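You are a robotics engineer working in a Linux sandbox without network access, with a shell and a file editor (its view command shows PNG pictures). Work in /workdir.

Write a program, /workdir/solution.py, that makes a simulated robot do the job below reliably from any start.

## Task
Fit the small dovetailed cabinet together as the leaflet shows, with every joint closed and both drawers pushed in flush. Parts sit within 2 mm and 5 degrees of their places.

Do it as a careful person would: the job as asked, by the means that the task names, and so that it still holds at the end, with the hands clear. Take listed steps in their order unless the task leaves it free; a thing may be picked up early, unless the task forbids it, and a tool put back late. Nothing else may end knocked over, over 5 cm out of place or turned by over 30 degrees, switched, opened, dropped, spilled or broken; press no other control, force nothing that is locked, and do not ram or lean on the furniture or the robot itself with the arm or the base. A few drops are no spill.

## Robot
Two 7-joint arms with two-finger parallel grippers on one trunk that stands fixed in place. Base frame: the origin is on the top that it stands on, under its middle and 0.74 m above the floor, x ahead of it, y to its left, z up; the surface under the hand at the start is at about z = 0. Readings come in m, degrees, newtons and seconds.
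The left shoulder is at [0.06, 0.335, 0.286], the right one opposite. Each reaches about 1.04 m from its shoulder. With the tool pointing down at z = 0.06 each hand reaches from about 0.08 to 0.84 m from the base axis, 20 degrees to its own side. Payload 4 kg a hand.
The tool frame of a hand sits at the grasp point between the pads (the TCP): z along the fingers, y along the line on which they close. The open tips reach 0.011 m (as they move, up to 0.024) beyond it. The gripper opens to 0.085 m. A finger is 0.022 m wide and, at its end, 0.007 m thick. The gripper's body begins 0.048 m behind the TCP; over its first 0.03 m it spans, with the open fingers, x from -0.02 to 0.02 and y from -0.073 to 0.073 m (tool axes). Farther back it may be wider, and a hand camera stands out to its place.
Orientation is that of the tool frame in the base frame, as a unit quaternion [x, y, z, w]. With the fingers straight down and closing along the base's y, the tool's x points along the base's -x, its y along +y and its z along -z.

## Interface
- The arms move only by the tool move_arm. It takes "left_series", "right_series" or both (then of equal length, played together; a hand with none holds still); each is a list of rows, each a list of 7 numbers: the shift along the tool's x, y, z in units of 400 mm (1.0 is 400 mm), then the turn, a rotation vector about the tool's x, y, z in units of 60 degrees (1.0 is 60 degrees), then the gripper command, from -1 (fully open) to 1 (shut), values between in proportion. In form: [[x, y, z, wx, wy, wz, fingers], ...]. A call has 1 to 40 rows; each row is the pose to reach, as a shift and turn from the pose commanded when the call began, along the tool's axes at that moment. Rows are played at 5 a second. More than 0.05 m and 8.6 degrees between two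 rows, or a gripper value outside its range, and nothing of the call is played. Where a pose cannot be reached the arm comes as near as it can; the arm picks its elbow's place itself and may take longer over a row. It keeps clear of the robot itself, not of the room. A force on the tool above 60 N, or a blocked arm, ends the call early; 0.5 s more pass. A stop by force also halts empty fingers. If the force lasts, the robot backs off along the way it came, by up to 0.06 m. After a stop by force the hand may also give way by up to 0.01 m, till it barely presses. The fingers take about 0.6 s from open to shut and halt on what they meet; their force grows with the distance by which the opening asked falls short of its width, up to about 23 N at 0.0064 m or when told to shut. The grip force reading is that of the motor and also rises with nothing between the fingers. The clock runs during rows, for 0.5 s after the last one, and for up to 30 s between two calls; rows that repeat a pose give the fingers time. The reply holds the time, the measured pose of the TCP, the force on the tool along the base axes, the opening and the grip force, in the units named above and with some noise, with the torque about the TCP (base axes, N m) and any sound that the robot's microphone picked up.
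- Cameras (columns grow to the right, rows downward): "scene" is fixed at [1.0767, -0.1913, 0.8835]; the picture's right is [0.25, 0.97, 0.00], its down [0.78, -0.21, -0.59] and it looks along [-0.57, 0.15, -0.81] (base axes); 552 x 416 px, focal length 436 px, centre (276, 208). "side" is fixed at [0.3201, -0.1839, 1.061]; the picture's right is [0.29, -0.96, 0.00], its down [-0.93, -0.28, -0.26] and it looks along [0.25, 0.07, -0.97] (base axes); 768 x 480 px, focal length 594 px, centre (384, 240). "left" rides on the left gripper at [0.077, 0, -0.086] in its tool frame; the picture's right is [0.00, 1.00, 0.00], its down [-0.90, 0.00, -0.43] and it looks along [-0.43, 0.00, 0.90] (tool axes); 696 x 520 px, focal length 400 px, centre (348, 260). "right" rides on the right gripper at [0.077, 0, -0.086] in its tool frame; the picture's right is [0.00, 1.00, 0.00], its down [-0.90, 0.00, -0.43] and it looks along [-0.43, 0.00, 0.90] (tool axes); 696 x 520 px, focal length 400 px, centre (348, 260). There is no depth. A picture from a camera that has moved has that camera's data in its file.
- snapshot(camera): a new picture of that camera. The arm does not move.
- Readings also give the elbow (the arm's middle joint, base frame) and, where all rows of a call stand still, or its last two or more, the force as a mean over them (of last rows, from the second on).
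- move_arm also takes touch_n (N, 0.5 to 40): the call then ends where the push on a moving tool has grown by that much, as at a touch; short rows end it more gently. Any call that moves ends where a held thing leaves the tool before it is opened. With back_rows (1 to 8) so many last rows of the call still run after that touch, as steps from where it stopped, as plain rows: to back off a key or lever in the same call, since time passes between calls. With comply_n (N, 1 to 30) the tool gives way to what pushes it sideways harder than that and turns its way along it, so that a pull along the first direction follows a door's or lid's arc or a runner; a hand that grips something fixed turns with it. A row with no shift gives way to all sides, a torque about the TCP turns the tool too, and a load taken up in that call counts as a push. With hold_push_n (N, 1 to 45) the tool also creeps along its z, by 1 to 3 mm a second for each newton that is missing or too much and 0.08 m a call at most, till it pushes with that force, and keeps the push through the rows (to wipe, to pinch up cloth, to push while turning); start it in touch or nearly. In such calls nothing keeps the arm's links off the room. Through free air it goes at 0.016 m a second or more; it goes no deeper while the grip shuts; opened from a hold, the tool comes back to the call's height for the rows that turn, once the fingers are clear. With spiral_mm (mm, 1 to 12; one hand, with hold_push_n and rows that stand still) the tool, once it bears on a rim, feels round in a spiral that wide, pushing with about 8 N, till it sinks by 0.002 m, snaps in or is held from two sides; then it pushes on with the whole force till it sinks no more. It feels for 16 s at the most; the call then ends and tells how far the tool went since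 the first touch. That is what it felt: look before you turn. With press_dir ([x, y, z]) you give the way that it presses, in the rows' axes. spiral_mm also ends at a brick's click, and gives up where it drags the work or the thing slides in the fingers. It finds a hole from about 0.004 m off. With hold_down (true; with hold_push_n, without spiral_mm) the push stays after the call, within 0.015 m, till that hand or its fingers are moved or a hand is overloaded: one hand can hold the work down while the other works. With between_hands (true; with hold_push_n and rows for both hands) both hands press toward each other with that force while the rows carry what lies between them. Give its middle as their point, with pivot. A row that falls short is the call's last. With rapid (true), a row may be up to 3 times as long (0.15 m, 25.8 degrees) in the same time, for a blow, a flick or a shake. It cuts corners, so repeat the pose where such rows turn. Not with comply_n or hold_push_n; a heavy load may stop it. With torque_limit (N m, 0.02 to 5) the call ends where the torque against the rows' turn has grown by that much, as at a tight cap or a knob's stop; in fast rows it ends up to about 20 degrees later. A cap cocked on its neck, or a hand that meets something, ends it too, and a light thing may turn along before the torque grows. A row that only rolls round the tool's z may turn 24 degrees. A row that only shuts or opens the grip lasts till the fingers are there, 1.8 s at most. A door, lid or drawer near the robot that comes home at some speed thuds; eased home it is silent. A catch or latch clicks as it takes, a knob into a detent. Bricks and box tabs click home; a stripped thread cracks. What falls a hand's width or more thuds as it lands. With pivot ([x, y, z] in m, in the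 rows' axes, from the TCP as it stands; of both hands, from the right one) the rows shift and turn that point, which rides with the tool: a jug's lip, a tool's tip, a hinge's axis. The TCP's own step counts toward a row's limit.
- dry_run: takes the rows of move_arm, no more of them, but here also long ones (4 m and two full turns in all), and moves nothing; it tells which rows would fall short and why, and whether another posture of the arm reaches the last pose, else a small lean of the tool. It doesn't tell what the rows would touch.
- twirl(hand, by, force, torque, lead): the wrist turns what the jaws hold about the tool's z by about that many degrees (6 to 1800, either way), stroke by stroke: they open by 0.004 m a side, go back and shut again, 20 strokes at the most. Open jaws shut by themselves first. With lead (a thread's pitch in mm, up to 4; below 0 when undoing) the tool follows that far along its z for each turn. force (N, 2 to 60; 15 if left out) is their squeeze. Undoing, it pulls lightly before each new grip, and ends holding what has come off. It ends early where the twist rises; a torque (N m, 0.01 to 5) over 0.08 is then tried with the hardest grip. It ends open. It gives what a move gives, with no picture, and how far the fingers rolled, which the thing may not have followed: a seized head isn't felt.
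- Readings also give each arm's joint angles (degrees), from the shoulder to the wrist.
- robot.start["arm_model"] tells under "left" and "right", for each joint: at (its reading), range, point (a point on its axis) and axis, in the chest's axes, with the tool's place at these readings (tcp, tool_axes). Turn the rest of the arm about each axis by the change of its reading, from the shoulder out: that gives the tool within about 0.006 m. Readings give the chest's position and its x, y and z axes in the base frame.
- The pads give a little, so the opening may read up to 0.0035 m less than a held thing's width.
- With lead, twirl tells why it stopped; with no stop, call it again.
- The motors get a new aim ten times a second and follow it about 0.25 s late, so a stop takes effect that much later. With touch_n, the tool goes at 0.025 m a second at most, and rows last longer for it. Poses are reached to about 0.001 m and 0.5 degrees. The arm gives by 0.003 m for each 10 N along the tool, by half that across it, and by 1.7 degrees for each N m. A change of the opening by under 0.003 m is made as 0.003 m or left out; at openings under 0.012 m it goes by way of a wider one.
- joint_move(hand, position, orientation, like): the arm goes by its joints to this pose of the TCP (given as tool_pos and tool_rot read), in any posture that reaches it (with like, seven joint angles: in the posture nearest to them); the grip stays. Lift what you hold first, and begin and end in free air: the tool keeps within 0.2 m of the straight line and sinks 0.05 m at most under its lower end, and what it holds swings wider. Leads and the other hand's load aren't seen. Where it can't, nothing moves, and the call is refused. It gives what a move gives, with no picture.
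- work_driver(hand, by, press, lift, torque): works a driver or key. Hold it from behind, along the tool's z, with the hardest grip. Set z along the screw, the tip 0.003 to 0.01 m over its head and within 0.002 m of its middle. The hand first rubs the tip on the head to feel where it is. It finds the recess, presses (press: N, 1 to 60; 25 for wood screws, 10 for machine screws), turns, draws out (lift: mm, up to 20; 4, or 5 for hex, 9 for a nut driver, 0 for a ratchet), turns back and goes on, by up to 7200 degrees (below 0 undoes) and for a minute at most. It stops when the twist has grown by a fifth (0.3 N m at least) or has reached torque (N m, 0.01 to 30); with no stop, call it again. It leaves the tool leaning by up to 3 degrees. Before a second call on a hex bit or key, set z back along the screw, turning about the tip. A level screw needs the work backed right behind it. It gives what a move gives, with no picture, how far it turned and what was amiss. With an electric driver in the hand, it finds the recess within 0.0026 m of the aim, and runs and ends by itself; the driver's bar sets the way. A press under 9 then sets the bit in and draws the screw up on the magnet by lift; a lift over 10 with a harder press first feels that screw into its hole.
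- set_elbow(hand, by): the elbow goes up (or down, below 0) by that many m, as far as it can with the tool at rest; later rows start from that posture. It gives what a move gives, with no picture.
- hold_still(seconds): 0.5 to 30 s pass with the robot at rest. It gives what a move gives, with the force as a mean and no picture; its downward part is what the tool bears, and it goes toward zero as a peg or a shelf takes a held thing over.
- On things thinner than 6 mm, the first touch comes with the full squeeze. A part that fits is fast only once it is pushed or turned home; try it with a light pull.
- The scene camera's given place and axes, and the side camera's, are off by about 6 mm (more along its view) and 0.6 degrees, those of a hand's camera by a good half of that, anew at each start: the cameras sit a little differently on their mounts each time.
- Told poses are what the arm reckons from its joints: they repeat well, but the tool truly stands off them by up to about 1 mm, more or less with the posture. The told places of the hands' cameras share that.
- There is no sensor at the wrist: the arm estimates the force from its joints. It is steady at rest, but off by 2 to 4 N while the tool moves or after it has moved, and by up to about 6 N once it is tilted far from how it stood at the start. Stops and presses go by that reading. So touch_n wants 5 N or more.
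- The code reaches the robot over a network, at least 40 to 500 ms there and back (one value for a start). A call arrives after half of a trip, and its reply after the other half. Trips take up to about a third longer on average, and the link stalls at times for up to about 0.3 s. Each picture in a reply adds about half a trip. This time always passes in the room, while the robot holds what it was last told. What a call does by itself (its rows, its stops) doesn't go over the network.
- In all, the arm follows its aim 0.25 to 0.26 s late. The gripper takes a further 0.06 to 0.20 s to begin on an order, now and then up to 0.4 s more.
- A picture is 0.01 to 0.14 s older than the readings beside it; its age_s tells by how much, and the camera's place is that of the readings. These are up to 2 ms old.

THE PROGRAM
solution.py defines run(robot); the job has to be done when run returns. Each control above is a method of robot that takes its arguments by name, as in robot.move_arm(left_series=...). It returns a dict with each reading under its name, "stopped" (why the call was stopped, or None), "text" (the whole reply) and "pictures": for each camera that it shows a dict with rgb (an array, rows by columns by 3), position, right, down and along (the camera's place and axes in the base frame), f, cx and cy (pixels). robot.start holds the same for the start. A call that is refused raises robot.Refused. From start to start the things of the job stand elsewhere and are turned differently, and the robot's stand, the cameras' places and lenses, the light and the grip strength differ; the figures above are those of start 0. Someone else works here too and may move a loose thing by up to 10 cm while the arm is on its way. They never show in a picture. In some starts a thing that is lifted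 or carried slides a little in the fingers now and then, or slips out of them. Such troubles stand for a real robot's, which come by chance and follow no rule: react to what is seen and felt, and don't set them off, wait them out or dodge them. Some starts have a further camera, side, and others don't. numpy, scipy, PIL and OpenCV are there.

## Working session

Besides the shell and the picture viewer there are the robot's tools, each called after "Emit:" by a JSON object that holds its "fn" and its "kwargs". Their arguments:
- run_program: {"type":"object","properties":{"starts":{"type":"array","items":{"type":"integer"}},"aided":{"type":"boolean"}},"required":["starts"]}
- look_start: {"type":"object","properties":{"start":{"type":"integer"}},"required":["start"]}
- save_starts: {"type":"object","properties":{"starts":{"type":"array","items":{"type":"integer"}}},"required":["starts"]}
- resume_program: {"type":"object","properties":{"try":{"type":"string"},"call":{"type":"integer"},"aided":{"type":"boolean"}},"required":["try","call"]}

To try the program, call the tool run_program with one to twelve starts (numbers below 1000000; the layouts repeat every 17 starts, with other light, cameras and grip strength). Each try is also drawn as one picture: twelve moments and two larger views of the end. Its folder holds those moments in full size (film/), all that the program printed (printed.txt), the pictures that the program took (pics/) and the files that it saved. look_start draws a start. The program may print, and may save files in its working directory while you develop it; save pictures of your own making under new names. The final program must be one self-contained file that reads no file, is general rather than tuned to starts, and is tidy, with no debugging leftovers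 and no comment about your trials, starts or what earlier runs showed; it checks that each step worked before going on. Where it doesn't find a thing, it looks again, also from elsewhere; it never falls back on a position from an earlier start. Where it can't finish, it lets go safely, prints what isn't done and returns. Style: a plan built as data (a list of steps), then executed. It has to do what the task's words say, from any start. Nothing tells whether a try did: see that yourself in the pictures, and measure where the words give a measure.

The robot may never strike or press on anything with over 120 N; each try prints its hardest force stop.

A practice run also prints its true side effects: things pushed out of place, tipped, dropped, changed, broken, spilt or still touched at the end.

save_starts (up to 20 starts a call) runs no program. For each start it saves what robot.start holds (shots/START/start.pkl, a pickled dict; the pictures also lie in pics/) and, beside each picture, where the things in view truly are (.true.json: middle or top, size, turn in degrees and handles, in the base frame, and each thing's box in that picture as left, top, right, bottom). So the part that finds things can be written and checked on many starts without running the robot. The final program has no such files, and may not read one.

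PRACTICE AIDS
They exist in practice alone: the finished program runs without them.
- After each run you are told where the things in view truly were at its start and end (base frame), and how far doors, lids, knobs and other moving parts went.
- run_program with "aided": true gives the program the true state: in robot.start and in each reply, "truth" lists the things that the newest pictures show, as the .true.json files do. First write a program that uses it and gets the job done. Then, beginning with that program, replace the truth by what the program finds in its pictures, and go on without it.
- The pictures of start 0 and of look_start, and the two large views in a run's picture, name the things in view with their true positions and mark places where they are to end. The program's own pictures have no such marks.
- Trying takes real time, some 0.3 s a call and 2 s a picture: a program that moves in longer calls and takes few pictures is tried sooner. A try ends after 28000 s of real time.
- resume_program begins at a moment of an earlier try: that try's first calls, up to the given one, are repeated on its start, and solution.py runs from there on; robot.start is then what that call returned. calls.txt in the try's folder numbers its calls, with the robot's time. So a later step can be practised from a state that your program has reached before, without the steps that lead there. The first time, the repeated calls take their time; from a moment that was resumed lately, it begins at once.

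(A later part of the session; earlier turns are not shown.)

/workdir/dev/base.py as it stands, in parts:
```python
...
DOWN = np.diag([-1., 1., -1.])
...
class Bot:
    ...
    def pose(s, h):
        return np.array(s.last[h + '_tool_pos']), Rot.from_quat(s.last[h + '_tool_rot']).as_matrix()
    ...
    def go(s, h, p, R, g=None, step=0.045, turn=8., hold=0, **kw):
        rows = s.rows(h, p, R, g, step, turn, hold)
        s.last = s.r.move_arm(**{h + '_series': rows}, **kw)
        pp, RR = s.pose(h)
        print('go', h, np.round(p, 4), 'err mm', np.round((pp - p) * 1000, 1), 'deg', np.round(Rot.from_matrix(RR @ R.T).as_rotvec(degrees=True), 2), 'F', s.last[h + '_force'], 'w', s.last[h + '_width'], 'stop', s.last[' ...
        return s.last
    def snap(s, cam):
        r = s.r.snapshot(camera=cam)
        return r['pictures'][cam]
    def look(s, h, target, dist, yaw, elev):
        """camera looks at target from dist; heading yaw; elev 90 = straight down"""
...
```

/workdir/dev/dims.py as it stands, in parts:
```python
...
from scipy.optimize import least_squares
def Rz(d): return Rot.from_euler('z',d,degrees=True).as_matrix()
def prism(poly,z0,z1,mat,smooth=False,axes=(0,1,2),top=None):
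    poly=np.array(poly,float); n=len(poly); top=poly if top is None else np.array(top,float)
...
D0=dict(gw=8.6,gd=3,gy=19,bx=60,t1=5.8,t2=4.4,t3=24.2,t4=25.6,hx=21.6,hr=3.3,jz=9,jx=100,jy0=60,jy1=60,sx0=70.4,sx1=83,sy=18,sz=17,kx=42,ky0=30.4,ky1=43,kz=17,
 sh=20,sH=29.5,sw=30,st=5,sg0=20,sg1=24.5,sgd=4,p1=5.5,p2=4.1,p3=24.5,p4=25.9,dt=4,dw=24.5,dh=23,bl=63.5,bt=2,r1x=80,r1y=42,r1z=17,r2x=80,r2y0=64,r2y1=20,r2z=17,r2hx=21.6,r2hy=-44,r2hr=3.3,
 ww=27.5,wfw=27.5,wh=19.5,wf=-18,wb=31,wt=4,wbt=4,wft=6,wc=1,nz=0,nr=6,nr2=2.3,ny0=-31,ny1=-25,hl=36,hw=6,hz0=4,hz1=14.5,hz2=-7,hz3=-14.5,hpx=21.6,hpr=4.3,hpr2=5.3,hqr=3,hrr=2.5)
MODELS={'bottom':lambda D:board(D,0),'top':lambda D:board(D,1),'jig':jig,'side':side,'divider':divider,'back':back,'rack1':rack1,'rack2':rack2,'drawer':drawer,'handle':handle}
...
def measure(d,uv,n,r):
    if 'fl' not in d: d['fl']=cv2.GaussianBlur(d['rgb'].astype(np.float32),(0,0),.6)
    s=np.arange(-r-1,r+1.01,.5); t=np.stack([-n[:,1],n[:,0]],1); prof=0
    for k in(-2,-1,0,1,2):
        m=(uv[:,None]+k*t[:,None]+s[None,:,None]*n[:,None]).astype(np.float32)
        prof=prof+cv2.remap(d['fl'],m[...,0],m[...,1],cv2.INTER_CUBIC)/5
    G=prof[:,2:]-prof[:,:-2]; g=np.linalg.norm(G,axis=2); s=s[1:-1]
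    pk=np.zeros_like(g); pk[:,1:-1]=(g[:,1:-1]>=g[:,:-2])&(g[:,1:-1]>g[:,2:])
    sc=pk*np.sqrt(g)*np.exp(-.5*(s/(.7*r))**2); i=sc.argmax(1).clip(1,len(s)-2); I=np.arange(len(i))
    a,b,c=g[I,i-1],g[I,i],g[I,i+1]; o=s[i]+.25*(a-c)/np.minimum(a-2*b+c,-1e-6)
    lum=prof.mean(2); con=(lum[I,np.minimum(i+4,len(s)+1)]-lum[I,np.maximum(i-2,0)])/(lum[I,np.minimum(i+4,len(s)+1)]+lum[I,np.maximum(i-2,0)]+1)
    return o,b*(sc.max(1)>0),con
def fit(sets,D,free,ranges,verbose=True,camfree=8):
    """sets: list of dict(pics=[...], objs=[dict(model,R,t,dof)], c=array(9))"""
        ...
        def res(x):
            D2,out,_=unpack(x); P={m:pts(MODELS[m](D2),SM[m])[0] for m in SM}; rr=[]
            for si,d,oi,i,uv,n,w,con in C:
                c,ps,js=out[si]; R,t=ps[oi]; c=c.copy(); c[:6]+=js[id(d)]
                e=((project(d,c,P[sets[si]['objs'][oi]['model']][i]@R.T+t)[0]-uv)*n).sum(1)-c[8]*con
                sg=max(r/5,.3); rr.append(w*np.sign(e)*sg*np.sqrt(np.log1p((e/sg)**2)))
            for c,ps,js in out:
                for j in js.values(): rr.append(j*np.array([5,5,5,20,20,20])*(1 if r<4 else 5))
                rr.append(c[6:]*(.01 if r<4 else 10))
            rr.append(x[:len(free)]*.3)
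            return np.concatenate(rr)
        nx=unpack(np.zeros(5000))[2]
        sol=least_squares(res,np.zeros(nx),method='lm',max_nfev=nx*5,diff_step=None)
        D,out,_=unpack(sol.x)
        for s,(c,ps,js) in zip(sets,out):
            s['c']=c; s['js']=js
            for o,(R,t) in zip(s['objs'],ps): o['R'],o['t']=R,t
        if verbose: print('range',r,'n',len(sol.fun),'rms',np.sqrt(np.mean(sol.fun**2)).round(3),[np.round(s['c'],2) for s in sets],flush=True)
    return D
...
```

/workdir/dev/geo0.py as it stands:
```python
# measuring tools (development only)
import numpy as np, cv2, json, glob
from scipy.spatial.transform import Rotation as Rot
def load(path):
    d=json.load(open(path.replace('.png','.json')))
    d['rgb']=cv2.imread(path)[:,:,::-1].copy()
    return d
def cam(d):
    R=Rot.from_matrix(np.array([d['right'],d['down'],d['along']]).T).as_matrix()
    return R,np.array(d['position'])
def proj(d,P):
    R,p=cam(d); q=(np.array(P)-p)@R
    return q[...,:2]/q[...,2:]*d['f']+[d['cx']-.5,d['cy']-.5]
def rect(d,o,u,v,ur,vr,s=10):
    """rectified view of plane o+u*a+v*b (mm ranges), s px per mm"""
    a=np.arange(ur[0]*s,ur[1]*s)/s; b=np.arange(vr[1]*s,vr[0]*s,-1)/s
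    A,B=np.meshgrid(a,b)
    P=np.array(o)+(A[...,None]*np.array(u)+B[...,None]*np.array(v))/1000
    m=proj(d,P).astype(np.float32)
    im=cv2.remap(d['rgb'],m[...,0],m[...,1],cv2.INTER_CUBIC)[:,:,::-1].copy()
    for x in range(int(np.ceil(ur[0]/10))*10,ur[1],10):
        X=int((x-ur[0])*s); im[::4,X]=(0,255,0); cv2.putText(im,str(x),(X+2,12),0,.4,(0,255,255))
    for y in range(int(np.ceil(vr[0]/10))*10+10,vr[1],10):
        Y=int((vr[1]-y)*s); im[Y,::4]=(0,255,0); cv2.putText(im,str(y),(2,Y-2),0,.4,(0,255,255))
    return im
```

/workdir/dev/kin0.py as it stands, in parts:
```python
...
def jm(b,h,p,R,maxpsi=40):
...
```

View /tmp/a.png

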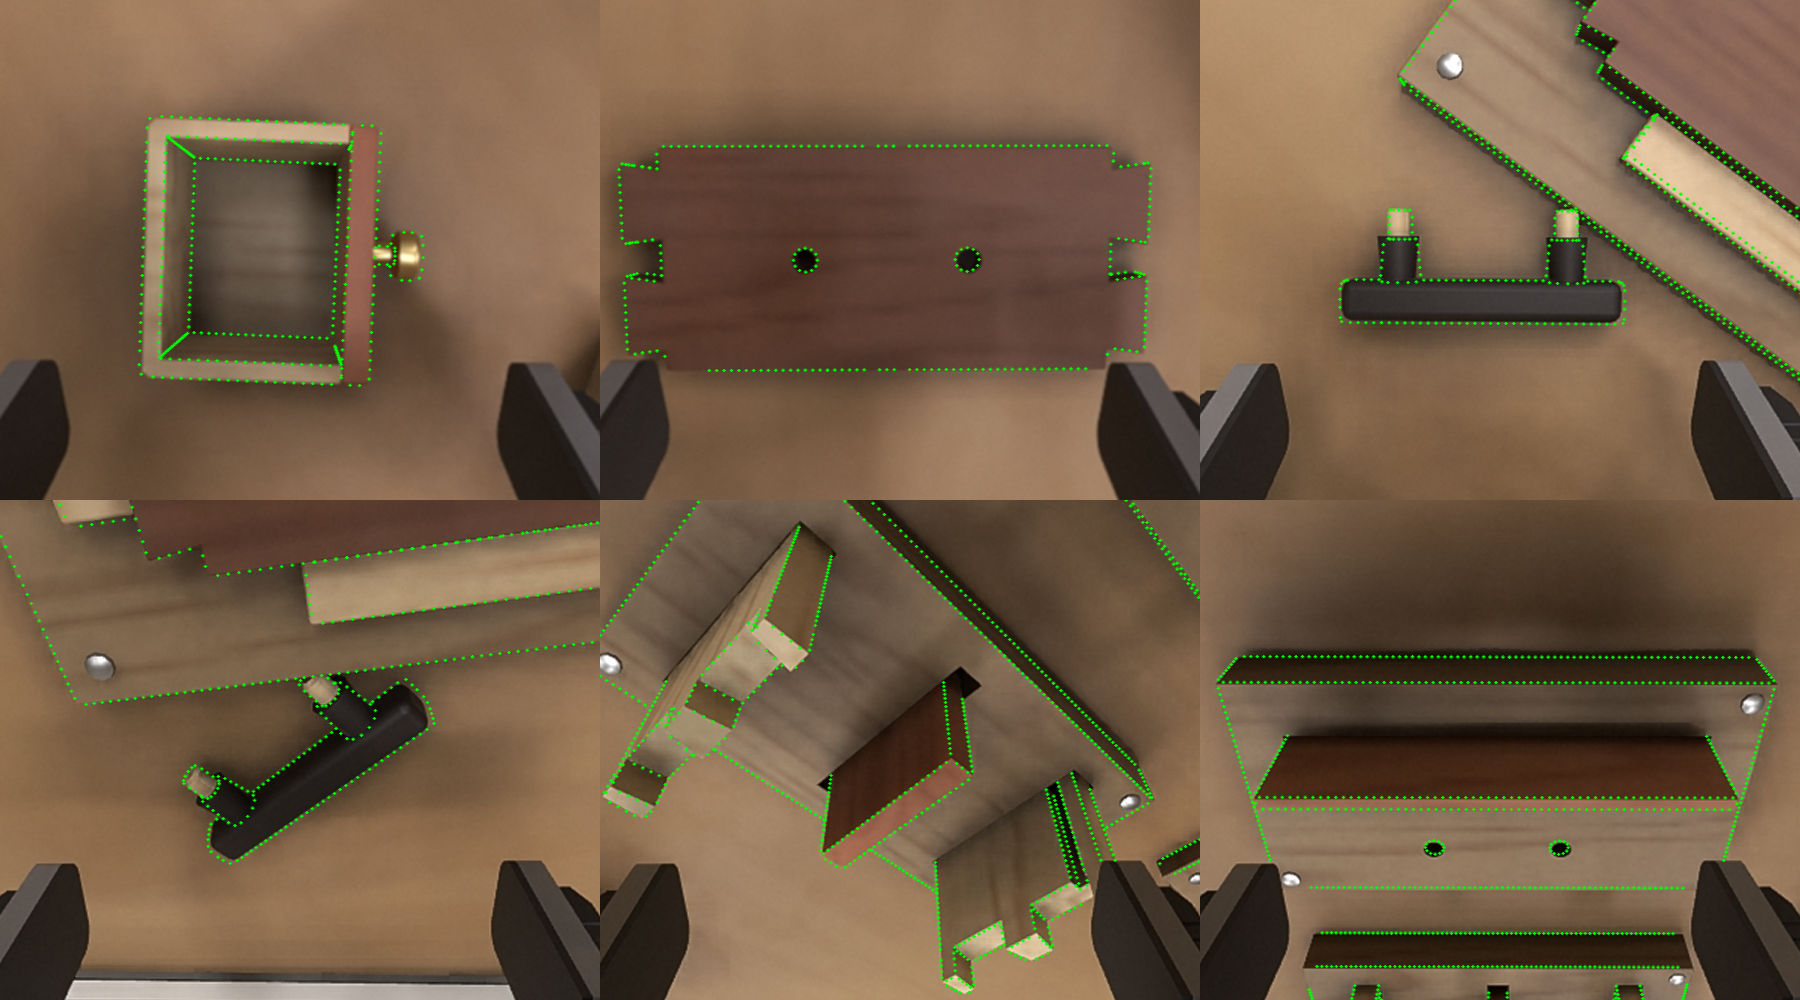

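```bash
cd /workdir; python3 - <<'E'
s=open('dev/dims.py').read()
s=s.replace("sg=max(r/5,.3); rr.append(w*np.sign(e)*sg*np.sqrt(np.log1p((e/sg)**2)))","rr.append(w*e)")
s=s.replace("""        sol=least_squares(res,np.zeros(nx),method='lm',max_nfev=nx*5,diff_step=None)
""","""        class sol: pass
        r0=res(np.zeros(nx)); J=np.array([(res(np.eye(nx)[k]*.01)-r0)/.01 for k in range(nx)],np.float32).T; x=np.zeros(nx); ne=sum(len(c[3]) for c in C)
        for it in range(12):
            e=r0+J@x; w=np.ones(len(e)); w[:ne]=1/(1+(e[:ne]/max(r/6,.25))**2); H=((J*w[:,None].astype(np.float32)).T@J).astype(float)+1e-3*np.eye(nx); x=-np.linalg.solve(H,J.T@(w*r0))
        sol.x=x; sol.fun=np.minimum(abs(e[:ne]),1)
""")
s=s.replace("hpr=4.3,hpr2=5.3","hpr=5.3,hpr2=4.3")
open('dev/dims.py','w').write(s)
E
cat > /tmp/t.py <<'E'
import sys,pickle; sys.path.insert(0,'/workdir/dev')
from dims import *
np.set_printoptions(suppress=True,linewidth=200)
S=pickle.load(open('/tmp/S.pkl','rb'))
free=[k for k in D0 if k not in('wf','hz1','wh','hrr','wc')]
D=fit(S,D0,free,[6,5,4,3,2.5,2,2],camfree=8)
print({k:round(float(v),2) for k,v in D.items()})
for s in S:
    for o in s['objs']: print(o['model'],(o['t']*1000).round(2),Rot.from_matrix(o['R']).as_euler('xyz',degrees=True).round(2))
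    print('jitter',np.std(list(s['js'].values()),0).round(3))
    for d in s['pics']: d.pop('fl',None)
pickle.dump((S,D),open('/tmp/S2.pkl','wb'))
E
time python3 /tmp/t.py
```

```text
range 6 n 28928 rms 0.461 [array([ 1.49, -4.41, -8.38, -0.22, -0.16,  0.09, -0.19,  0.07,  0.54]), array([ 2.63,  0.38,  4.01, -0.2 ,  0.32, -0.43, -0.2 ,  0.16,  0.81]), array([ 2.51, -0.84, -3.66,  0.22,  0.04,  0.41,  0.19, -0.  ,  0.23])]
range 5 n 29100 rms 0.437 [array([ 1.5 , -4.45, -8.4 , -0.23, -0.17,  0.09, -0.18,  0.06,  0.61]), array([ 2.57,  0.4 ,  3.91, -0.19,  0.34, -0.46, -0.12,  0.2 ,  0.75]), array([ 2.51, -0.8 , -3.62,  0.23,  0.04,  0.41,  0.17, -0.  ,  0.25])]
range 4 n 28951 rms 0.433 [array([ 1.51, -4.46, -8.38, -0.23, -0.17,  0.11, -0.18,  0.06,  0.59]), array([ 2.54,  0.46,  3.88, -0.18,  0.35, -0.46, -0.1 ,  0.2 ,  0.68]), array([ 2.52, -0.81, -3.61,  0.23,  0.04,  0.41,  0.18,  0.  ,  0.23])]
range 3 n 28698 rms 0.31 [array([ 1.51, -4.51, -8.61, -0.29, -0.15,  0.03, -0.09, -0.03,  0.87]), array([ 2.75,  0.23,  3.76, -0.24,  0.31, -0.4 , -0.01,  0.17,  1.15]), array([ 2.43, -0.82, -3.44,  0.24,  0.08,  0.39,  0.04,  0.07,  0.34])]
range 2.5 n 28636 rms 0.311 [array([ 1.49, -4.52, -8.64, -0.29, -0.15,  0.03, -0.08, -0.02,  0.88]), array([ 2.75,  0.22,  3.82, -0.25,  0.31, -0.4 , -0.05,  0.15,  1.18]), array([ 2.43, -0.81, -3.45,  0.25,  0.08,  0.4 ,  0.05,  0.07,  0.33])]
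range 2 n 28308 rms 0.314 [array([ 1.49, -4.56, -8.7 , -0.29, -0.15,  0.04, -0.05, -0.03,  0.88]), array([ 2.75,  0.18,  3.82, -0.26,  0.31, -0.37, -0.02,  0.04,  1.16]), array([ 2.44, -0.8 , -3.45,  0.25,  0.07,  0.4 ,  0.06,  0.05,  0.33])]
range 2 n 28302 rms 0.312 [array([ 1.49, -4.57, -8.71, -0.29, -0.15,  0.04, -0.04, -0.03,  0.89]), array([ 2.76,  0.17,  3.82, -0.27,  0.3 , -0.35, -0.01,  0.01,  1.16]), array([ 2.44, -0.81, -3.44,  0.25,  0.07,  0.4 ,  0.06,  0.05,  0.33])]
{'gw': 9.11, 'gd': 3.35, 'gy': 19.57, 'bx': 59.62, 't1': 6.06, 't2': 4.22, 't3': 24.06, 't4': 25.73, 'hx': 22.03, 'hr': 3.52, 'jz': 8.63, 'jx': 100.44, 'jy0': 60.52, 'jy1': 60.55, 'sx0': 71.24, 'sx1': 84.64, 'sy': 18.24, 'sz': 14.71, 'kx': 42.3, 'ky0': 31.24, 'ky1': 44.62, 'kz': 14.69, 'sh': 19.88, 'sH': 29.63, 'sw': 29.96, 'st': 4.97, 'sg0': 19.43, 'sg1': 24.12, 'sgd': 4.08, 'p1': 5.43, 'p2': 3.8, 'p3': 24.61, 'p4': 26.11, 'dt': 3.85, 'dw': 24.28, 'dh': 23.01, 'bl': 63.49, 'bt': 1.93, 'r1x': 79.86, 'r1y': 41.96, 'r1z': 17.98, 'r2x': 80.0, 'r2y0': 63.89, 'r2y1': 20.0, 'r2z': 18.05, 'r2hx': 22.02, 'r2hy': -43.97, 'r2hr': 3.62, 'ww': 27.25, 'wfw': 27.56, 'wh': 19.5, 'wf': -18.0, 'wb': 29.97, 'wt': 3.67, 'wbt': 3.73, 'wft': 5.84, 'wc': 1.0, 'nz': 0.21, 'nr': 6.06, 'nr2': -0.21, 'ny0': -30.37, 'ny1': -25.22, 'hl': 35.18, 'hw': 6.06, 'hz0': 4.03, 'hz1': 14.5, 'hz2': -7.31, 'hz3': -14.1, 'hpx': 22.03, 'hpr': 5.55, 'hpr2': 4.49, 'hqr': 2.92, 'hrr': 2.5}
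jig [529.72  44.66   0.  ] [ 0.    0.   -0.05]
bottom [529.72  44.78  13.99] [ 0.    0.   -0.07]
top [631.76 142.6    5.  ] [  0.     0.   161.04]
rack1 [299.49 -35.17   0.  ] [ 0.    0.   -0.04]
rack2 [299.58 117.07   0.  ] [ 0.    0.   -0.11]
side [354.69 -35.09  35.88] [-0.12  0.16 -0.02]
side [244.41 -35.03  36.05] [-179.9    -0.15  179.96]
divider [299.53 -35.08  28.44] [0.11 0.17 0.02]
back [299.58 117.1   27.55] [-0.12  0.21 -0.01]
drawer [638.28 -90.14  19.5 ] [  0.     0.   140.77]
handle [197.34  71.23  14.5 ] [   0.      0.   -100.47]
jitter [0.172 0.266 0.209 0.056 0.057 0.046]
jig [345.8  71.3   0. ] [  0.     0.   -90.09]
bottom [345.81  71.28  14.1 ] [  0.     0.   -90.04]
top [ 319.72 -146.85    5.  ] [ 0.   0.  -0.7]
drawer [ 243.13 -319.95   19.5 ] [   0.      0.   -128.37]
jitter [0.162 0.197 0.133 0.061 0.037 0.025]
jig [345.22  69.16   0.  ] [  0.     0.   -90.01]
bottom [345.16  69.17  13.85] [  0.     0.   -90.05]
rack1 [265.23 299.39   0.  ] [  0.     0.   -90.05]
rack2 [417.39 299.34   0.  ] [  0.     0.   -90.06]
side [265.35 244.42  35.94] [ -0.02   0.03 -90.04]
side [265.44 354.49  36.  ] [-179.96   -0.05   89.95]
divider [265.37 299.49  28.6 ] [ -0.11  -0.09 -90.14]
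back [417.58 299.29  27.57] [  0.4    0.04 -90.05]
handle [431.94  14.75   5.95] [-90.19   0.18 -54.06]
jitter [0.085 0.204 0.135 0.032 0.023 0.028]
real	1m16.065s
user	1m20.961s
sys	0m2.046s
```

```bash
cd /workdir; python3 - <<'E'
s=open('dev/dims.py').read()
s=s.replace("d['fl']=cv2.GaussianBlur(d['rgb'].astype(np.float32),(0,0),.6)","d['fl']=cv2.GaussianBlur((d['rgb'].astype(np.float32)/255)**GAM*255,(0,0),.6)")
s=s.replace("G=prof[:,2:]-prof[:,:-2]; g=np.linalg.norm(G,axis=2); s=s[1:-1]","G=prof[:,2:]-prof[:,:-2]; g=np.linalg.norm(G,axis=2); s=s[1:-1]; pg=(prof.clip(0)/255)**(1/GAM)*255; gg=np.linalg.norm(pg[:,2:]-pg[:,:-2],axis=2)")
s=s.replace("sc=pk*np.sqrt(g)*","sc=pk*np.sqrt(gg)*").replace("return o,b*(sc","return o,gg[I,i]*(sc").replace("lum=prof.mean(2)","lum=pg.mean(2)")
s=s.replace("def Rz(d)","GAM=2.2\ndef Rz(d)")
open('dev/dims.py','w').write(s)
E
cat > /tmp/t.py <<'E'
import sys,pickle; sys.path.insert(0,'/workdir/dev')
from dims import *
np.set_printoptions(suppress=True,linewidth=200)
S,D=pickle.load(open('/tmp/S2.pkl','rb')); D['nr2']=2.3
free=[k for k in D0 if k not in('wf','hz1','wh','hrr','wc','nr2')]
for s in S: s['c'][6:]=0
D=fit(S,D,free,[3,2.5,2,2],camfree=6)
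print({k:round(float(v),2) for k,v in D.items()})
for s in S:
    for o in s['objs']: print(o['model'],(o['t']*1000).round(2),Rot.from_matrix(o['R']).as_euler('xyz',degrees=True).round(2))
    print('jitter',np.std(list(s['js'].values()),0).round(3))
    for d in s['pics']: d.pop('fl',None)
pickle.dump((S,D),open('/tmp/S3.pkl','wb'))
# fingers: rectify on the plane x=+0.011 of the tool
ims=[]
for n in (130,132,135,137,139):
    d=load(f'runs/006_start16/pics/{n}_left.png'); R,p=cam(d); c=S[2]['c']; p=p+R@c[:3]/1000; R=R@Rot.from_rotvec(c[3:6],degrees=True).as_matrix()
    d.update(position=p,right=R[:,0],down=R[:,1],along=R[:,2]); d['rgb']=((d['rgb']/255.)**.6*255).astype(np.uint8)
    T=Rz(90)@np.diag([-1.,1,-1]); o=np.array([.3496,.1502,.1499])
    ims.append(rect(d,o+T[:,0]*.011,T[:,1],T[:,2],(-70,70),(-35,35),6))
cv2.imwrite('/tmp/a.png',np.vstack([np.hstack(ims[:2]),np.hstack(ims[2:4]),np.hstack([ims[4]]*2)]))
E
time python3 /tmp/t.py
```

```text
range 3 n 28771 rms 0.314 [array([ 1.49, -4.53, -8.83, -0.3 , -0.15,  0.04,  0.  ,  0.  ,  0.4 ]), array([ 2.75,  0.2 ,  3.78, -0.26,  0.31, -0.39,  0.  ,  0.  ,  0.38]), array([ 2.44, -0.81, -3.37,  0.24,  0.07,  0.39,  0.  ,  0.  ,  0.05])]
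range 2.5 n 28658 rms 0.31 [array([ 1.49, -4.55, -8.84, -0.3 , -0.16,  0.04,  0.  ,  0.  ,  0.42]), array([ 2.74,  0.18,  3.79, -0.26,  0.31, -0.39,  0.  ,  0.  ,  0.41]), array([ 2.45, -0.81, -3.36,  0.24,  0.07,  0.39,  0.  ,  0.  ,  0.08])]
range 2 n 28329 rms 0.311 [array([ 1.49, -4.58, -8.83, -0.3 , -0.16,  0.04,  0.  ,  0.  ,  0.44]), array([ 2.72,  0.16,  3.79, -0.27,  0.32, -0.39,  0.  ,  0.  ,  0.41]), array([ 2.46, -0.8 , -3.36,  0.25,  0.07,  0.4 ,  0.  ,  0.  ,  0.09])]
range 2 n 28351 rms 0.31 [array([ 1.49, -4.58, -8.84, -0.3 , -0.16,  0.04,  0.  ,  0.  ,  0.44]), array([ 2.73,  0.16,  3.8 , -0.27,  0.32, -0.38,  0.  ,  0.  ,  0.4 ]), array([ 2.46, -0.8 , -3.36,  0.25,  0.06,  0.4 ,  0.  ,  0.  ,  0.09])]
{'gw': 9.1, 'gd': 3.35, 'gy': 19.56, 'bx': 59.61, 't1': 6.08, 't2': 4.21, 't3': 24.06, 't4': 25.73, 'hx': 22.04, 'hr': 3.51, 'jz': 8.73, 'jx': 100.41, 'jy0': 60.5, 'jy1': 60.52, 'sx0': 71.29, 'sx1': 84.61, 'sy': 18.2, 'sz': 14.81, 'kx': 42.26, 'ky0': 31.38, 'ky1': 44.58, 'kz': 14.81, 'sh': 19.88, 'sH': 29.63, 'sw': 29.96, 'st': 4.97, 'sg0': 19.44, 'sg1': 24.1, 'sgd': 4.09, 'p1': 5.44, 'p2': 3.8, 'p3': 24.62, 'p4': 26.11, 'dt': 3.83, 'dw': 24.29, 'dh': 23.01, 'bl': 63.5, 'bt': 1.92, 'r1x': 79.86, 'r1y': 41.98, 'r1z': 17.99, 'r2x': 80.01, 'r2y0': 63.89, 'r2y1': 20.01, 'r2z': 18.06, 'r2hx': 22.01, 'r2hy': -43.97, 'r2hr': 3.63, 'ww': 27.25, 'wfw': 27.59, 'wh': 19.5, 'wf': -18.0, 'wb': 29.97, 'wt': 3.66, 'wbt': 3.72, 'wft': 5.84, 'wc': 1.0, 'nz': 0.31, 'nr': 6.13, 'nr2': 2.3, 'ny0': -30.33, 'ny1': -26.38, 'hl': 35.16, 'hw': 6.08, 'hz0': 4.0, 'hz1': 14.5, 'hz2': -7.32, 'hz3': -14.15, 'hpx': 22.04, 'hpr': 5.57, 'hpr2': 4.48, 'hqr': 2.9, 'hrr': 2.5}
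jig [529.73  44.6    0.  ] [ 0.    0.   -0.05]
bottom [529.74  44.73  14.04] [ 0.    0.   -0.07]
top [631.83 142.57   5.  ] [  0.     0.   161.03]
rack1 [299.51 -35.18   0.  ] [ 0.    0.   -0.05]
rack2 [299.63 117.07   0.  ] [ 0.    0.   -0.11]
side [354.73 -35.11  35.92] [-0.13  0.17 -0.03]
side [244.42 -35.03  36.08] [-179.92   -0.15  179.95]
divider [299.57 -35.08  28.47] [0.12 0.11 0.  ]
back [299.63 117.09  27.55] [-0.17  0.22 -0.01]
drawer [638.3  -90.18  19.5 ] [  0.     0.   140.77]
handle [197.36  71.29  14.5 ] [   0.      0.   -100.46]
jitter [0.173 0.271 0.208 0.056 0.058 0.046]
jig [345.8  71.3   0. ] [  0.     0.   -90.05]
bottom [345.82  71.27  14.12] [  0.   0. -90.]
top [ 319.68 -146.84    5.  ] [ 0.    0.   -0.64]
drawer [ 243.17 -319.99   19.5 ] [   0.      0.   -128.33]
jitter [0.163 0.195 0.138 0.06  0.037 0.03 ]
jig [345.17  69.17   0.  ] [  0.     0.   -90.02]
bottom [345.16  69.18  13.9 ] [  0.     0.   -90.05]
rack1 [265.2  299.41   0.  ] [  0.     0.   -90.06]
rack2 [417.38 299.34   0.  ] [  0.     0.   -90.06]
side [265.32 244.42  35.96] [ -0.03   0.01 -90.03]
side [265.42 354.51  36.03] [-179.96   -0.07   89.93]
divider [265.34 299.51  28.62] [ -0.1   -0.05 -90.14]
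back [417.59 299.29  27.56] [  0.47   0.02 -90.06]
handle [431.96  14.75   5.94] [-90.6    0.19 -54.06]
jitter [0.085 0.202 0.135 0.031 0.023 0.029]
real	0m40.634s
user	0m43.245s
sys	0m1.114s
```

View /tmp/a.png

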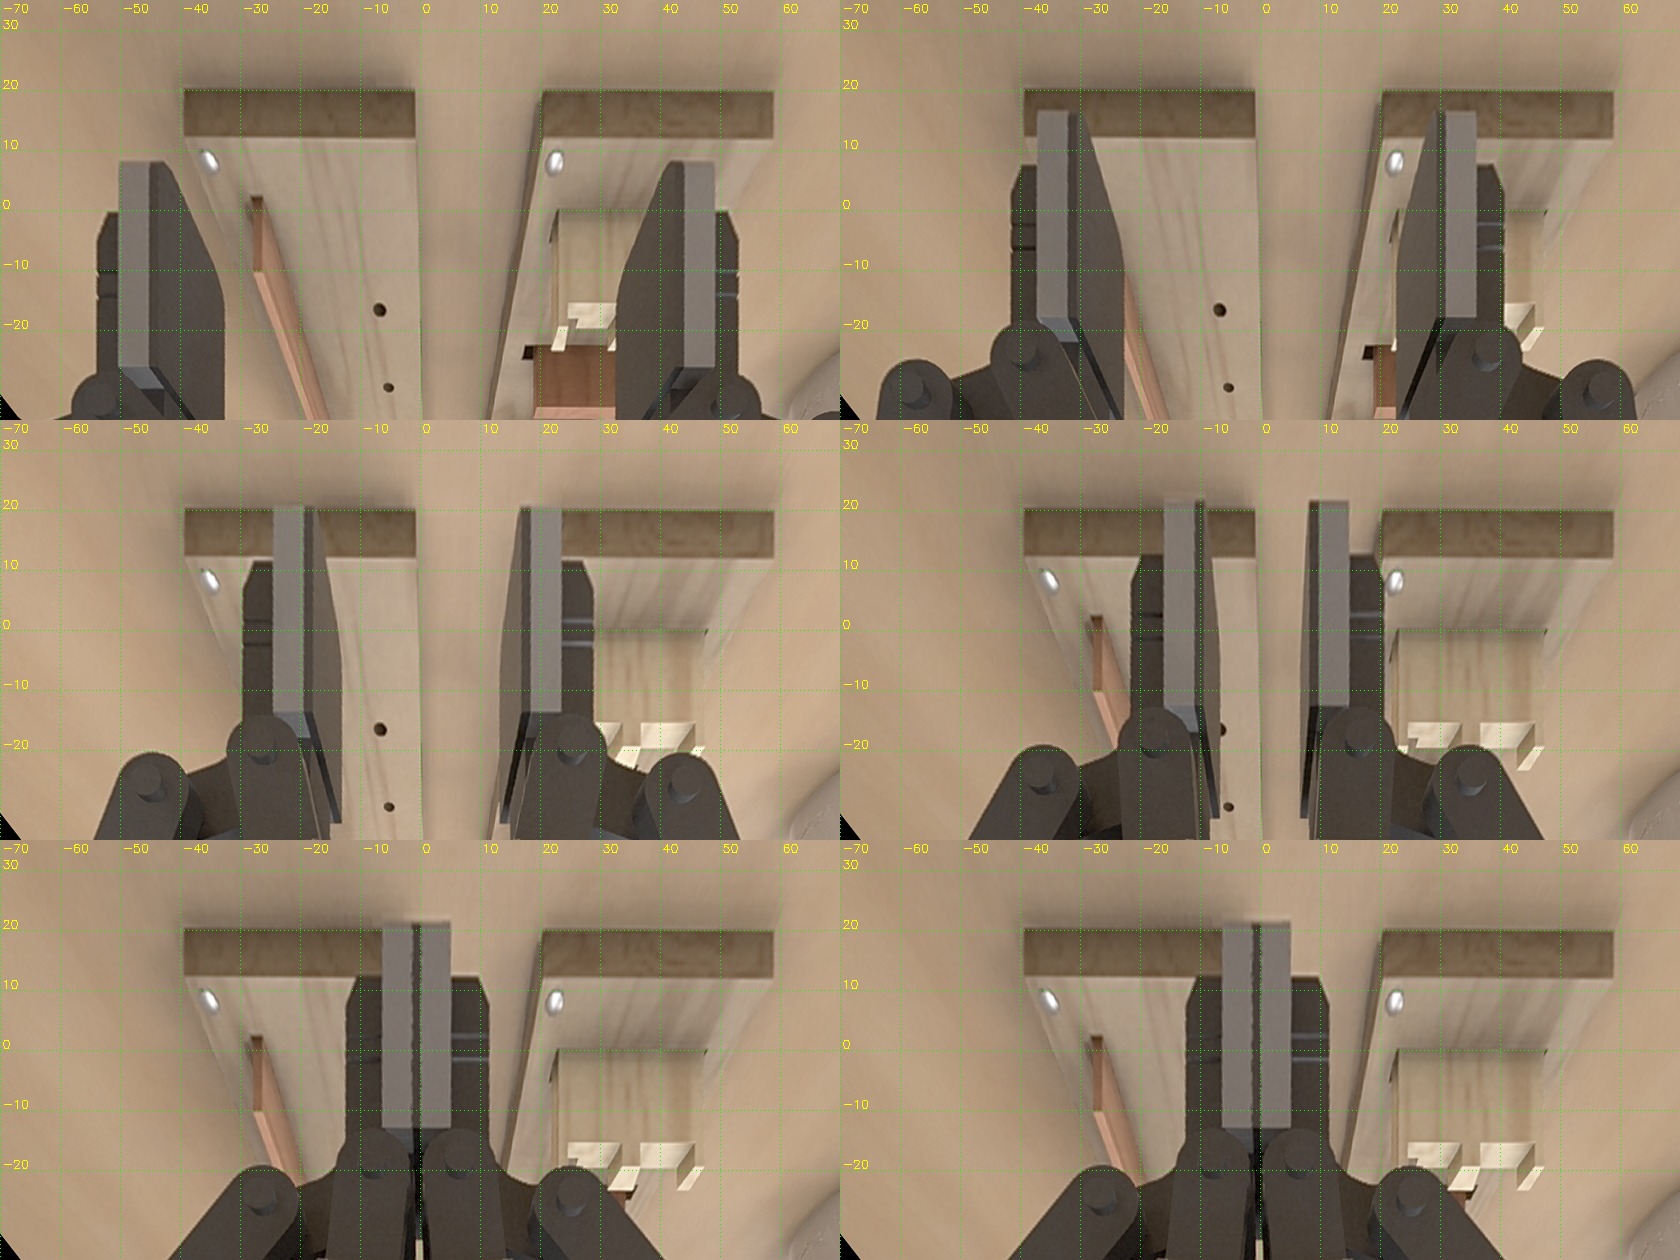

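```bash
cd /workdir; cat > dev/e1.py <<'E'
np.set_printoptions(suppress=True,linewidth=250)
def run(robot):
    b = Bot(robot)
    jm(b,'right',[.33,-.2,.42],DOWN); jm(b,'left',[.33,.12,.36],DOWN)
    p,R=b.look('right',[.33,.12,.47],.36,90,5)
    jm(b,'right',p,R,60)
    for yaw,g in ((-45,-1),(-90,-1),(-90,.8),(-180,-1)):
        jm(b,'left',[.33,.12,.36],Rz(yaw)@DOWN); b.go('left',*b.pose('left'),g=g,hold=4); b.snap('right'); print('POSE',b.last['left_tool_pos'],b.last['left_tool_rot'])
E
cat dev/base.py dev/kin0.py dev/e1.py > solution.py; cat runs/006_start16/pics/130_left.json
```

```text
{"position": [0.3504, 0.073, 0.2372], "right": [-1.0, -0.0022, 0.0014], "down": [-0.0014, 0.9029, 0.4297], "along": [-0.0022, 0.4297, -0.9029], "f": 400.5, "cx": 348.0, "cy": 260.0, "age_s": 0.1}
```

Emit:
{"fn": "run_program", "kwargs": {"starts": [16]}}

```text
start 16: the program ran to its end; ended at 53 s after 15 calls; force stops 0; side effects: none; picture: runs/007_start16/film.png
truly, at the start (base frame, m): cabinet top middle [0.319, -0.148, 0.005], turned -1.0 degrees; cabinet side middle [0.265, 0.355, 0.036], turned 90.0 degrees; small drawer middle [0.244, -0.32, 0.02], turned -127.0 degrees; cabinet side middle [0.265, 0.245, 0.036], turned -90.0 degrees; small drawer middle [0.181, -0.22, 0.02], turned -55.0 degrees; divider middle [0.265, 0.3, 0.029], turned -90.0 degrees; back panel middle [0.417, 0.3, 0.028], turned -90.0 degrees; cabinet handle middle [0.43, 0.017, 0.009], turned -53.0 degrees; leaflet middle [0.644, 0.032, 0.133], turned -100.0 degrees; cabinet bottom middle [0.345, 0.07, 0.014], turned -90.0 degrees
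truly, at the end (base frame, m): cabinet top middle [0.319, -0.148, 0.005], turned -1.0 degrees; cabinet side middle [0.265, 0.355, 0.036], turned 90.0 degrees; small drawer middle [0.244, -0.32, 0.02], turned -127.0 degrees; cabinet side middle [0.265, 0.245, 0.036], turned -90.0 degrees; small drawer middle [0.181, -0.22, 0.02], turned -55.0 degrees; divider middle [0.265, 0.3, 0.029], turned -90.0 degrees; back panel middle [0.417, 0.3, 0.028], turned -90.0 degrees; cabinet handle middle [0.43, 0.017, 0.009], turned -53.0 degrees; cabinet bottom middle [0.345, 0.07, 0.014], turned -90.0 degrees; leaflet middle [0.644, 0.032, 0.133], turned -100.0 degrees
jm right [ 0.33 -0.2   0.42] err [0.  0.2 0.2] dq [ 4.4  3.2 -0.4  0.2  3.3  0.  -4.8] q [-69.   3. -96.  86.   3.  94. 153.] dt 2.4 None fk [-0.1 -0.5 -0.2] 1.6
jm left [0.33 0.12 0.36] err [ 0.1 -0.4  0.3] dq [-3.1  0.1 -3.5 -0.1  0.4 -0.  -0.4] q [ 38.   4.  -0.  93.   0.  83. 142.] dt 2.3 None fk [-0.   0.1  0.2] 1.5
jm right [ 0.33  -0.125  0.524] err [-0.6 -0.3  0.2] dq [ 5.3  2.2  2.1  0.   2.  -2.7 -2.1] q [-118.   10. -114.   98.  -51.   91.  -85.] dt 12.7 None fk [ 0.2  0.4 -0. ] 7.6
jm left [0.33 0.12 0.36] err [ 0.1  0.2 -0.4] dq [-0.6  1.1  1.  -0.  -1.1  0.6  1.5] q [ 110.   19.   96.   94.  -19.   88. -147.] dt 15.3 None fk [0.2 0.1 0.2] 9.2
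go left [0.3301 0.1202 0.3596] err mm [0. 0. 0.] deg [0. 0. 0.] F [-0.4, 0.0, -0.2] w 0.0852 stop None pics [] q [109.0, 20.0, 97.5, 94.2, -19.9, 88.7, -145.6] t 34.4
POSE [0.3301, 0.1202, 0.3596] [0.382, 0.924, -0.001, -0.001]
jm left [0.33 0.12 0.36] err [ 0.1 -0.2  0.4] dq [ 6.1 -0.1  6.8 -0.  -0.6  0.2  0.8] q [  38.    4.   -0.   93.    0.   83. -128.] dt 5.5 None fk [ 0.2 -0.2  0.1] 3.6
go left [0.3301 0.1198 0.3604] err mm [ 0.   0.1 -0.2] deg [ 0.08  0.08 -0.  ] F [0.2, -1.1, 1.2] w 0.0852 stop None pics [] q [43.8, 4.0, 6.8, 92.6, -0.6, 83.6, -126.9] t 41.5
POSE [0.3301, 0.1199, 0.3602] [0.708, 0.706, -0.001, -0.001]
jm left [0.33 0.12 0.36] err [ 0.1 -0.1  0.2] dq [ 6.1 -0.1  6.8 -0.  -0.6  0.2  0.8] q [  38.    4.   -0.   93.    0.   83. -128.] dt 1.5 None fk [ 0.2 -0.3  0.3] 0.8
go left [0.3301 0.1199 0.3602] err mm [ 0.   0.  -0.1] deg [0. 0. 0.] F [0.2, -1.1, 1.2] w 0.0092 stop None pics [] q [43.8, 4.0, 6.8, 92.6, -0.6, 83.6, -126.9] t 45.2
POSE [0.3301, 0.1199, 0.3601] [0.708, 0.706, -0.001, -0.001]
jm left [0.33 0.12 0.36] err [ 0.  -0.3 -0.3] dq [ 1.   0.2  1.2 -0.1 -0.2  0.3  0.2] q [ 38.   4.  -0.  93.   0.  83. -38.] dt 5.6 None fk [-0.3  0.2 -0.5] 3.8
go left [0.33   0.1197 0.3597] err mm [0. 0. 0.] deg [0. 0. 0.] F [1.1, -0.2, 1.9] w 0.0852 stop None pics [] q [38.7, 4.3, 1.2, 92.4, -0.2, 83.6, -37.5] t 53.1
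POSE [0.33, 0.1197, 0.3597] [1.0, 0.0, -0.003, -0.001]
```

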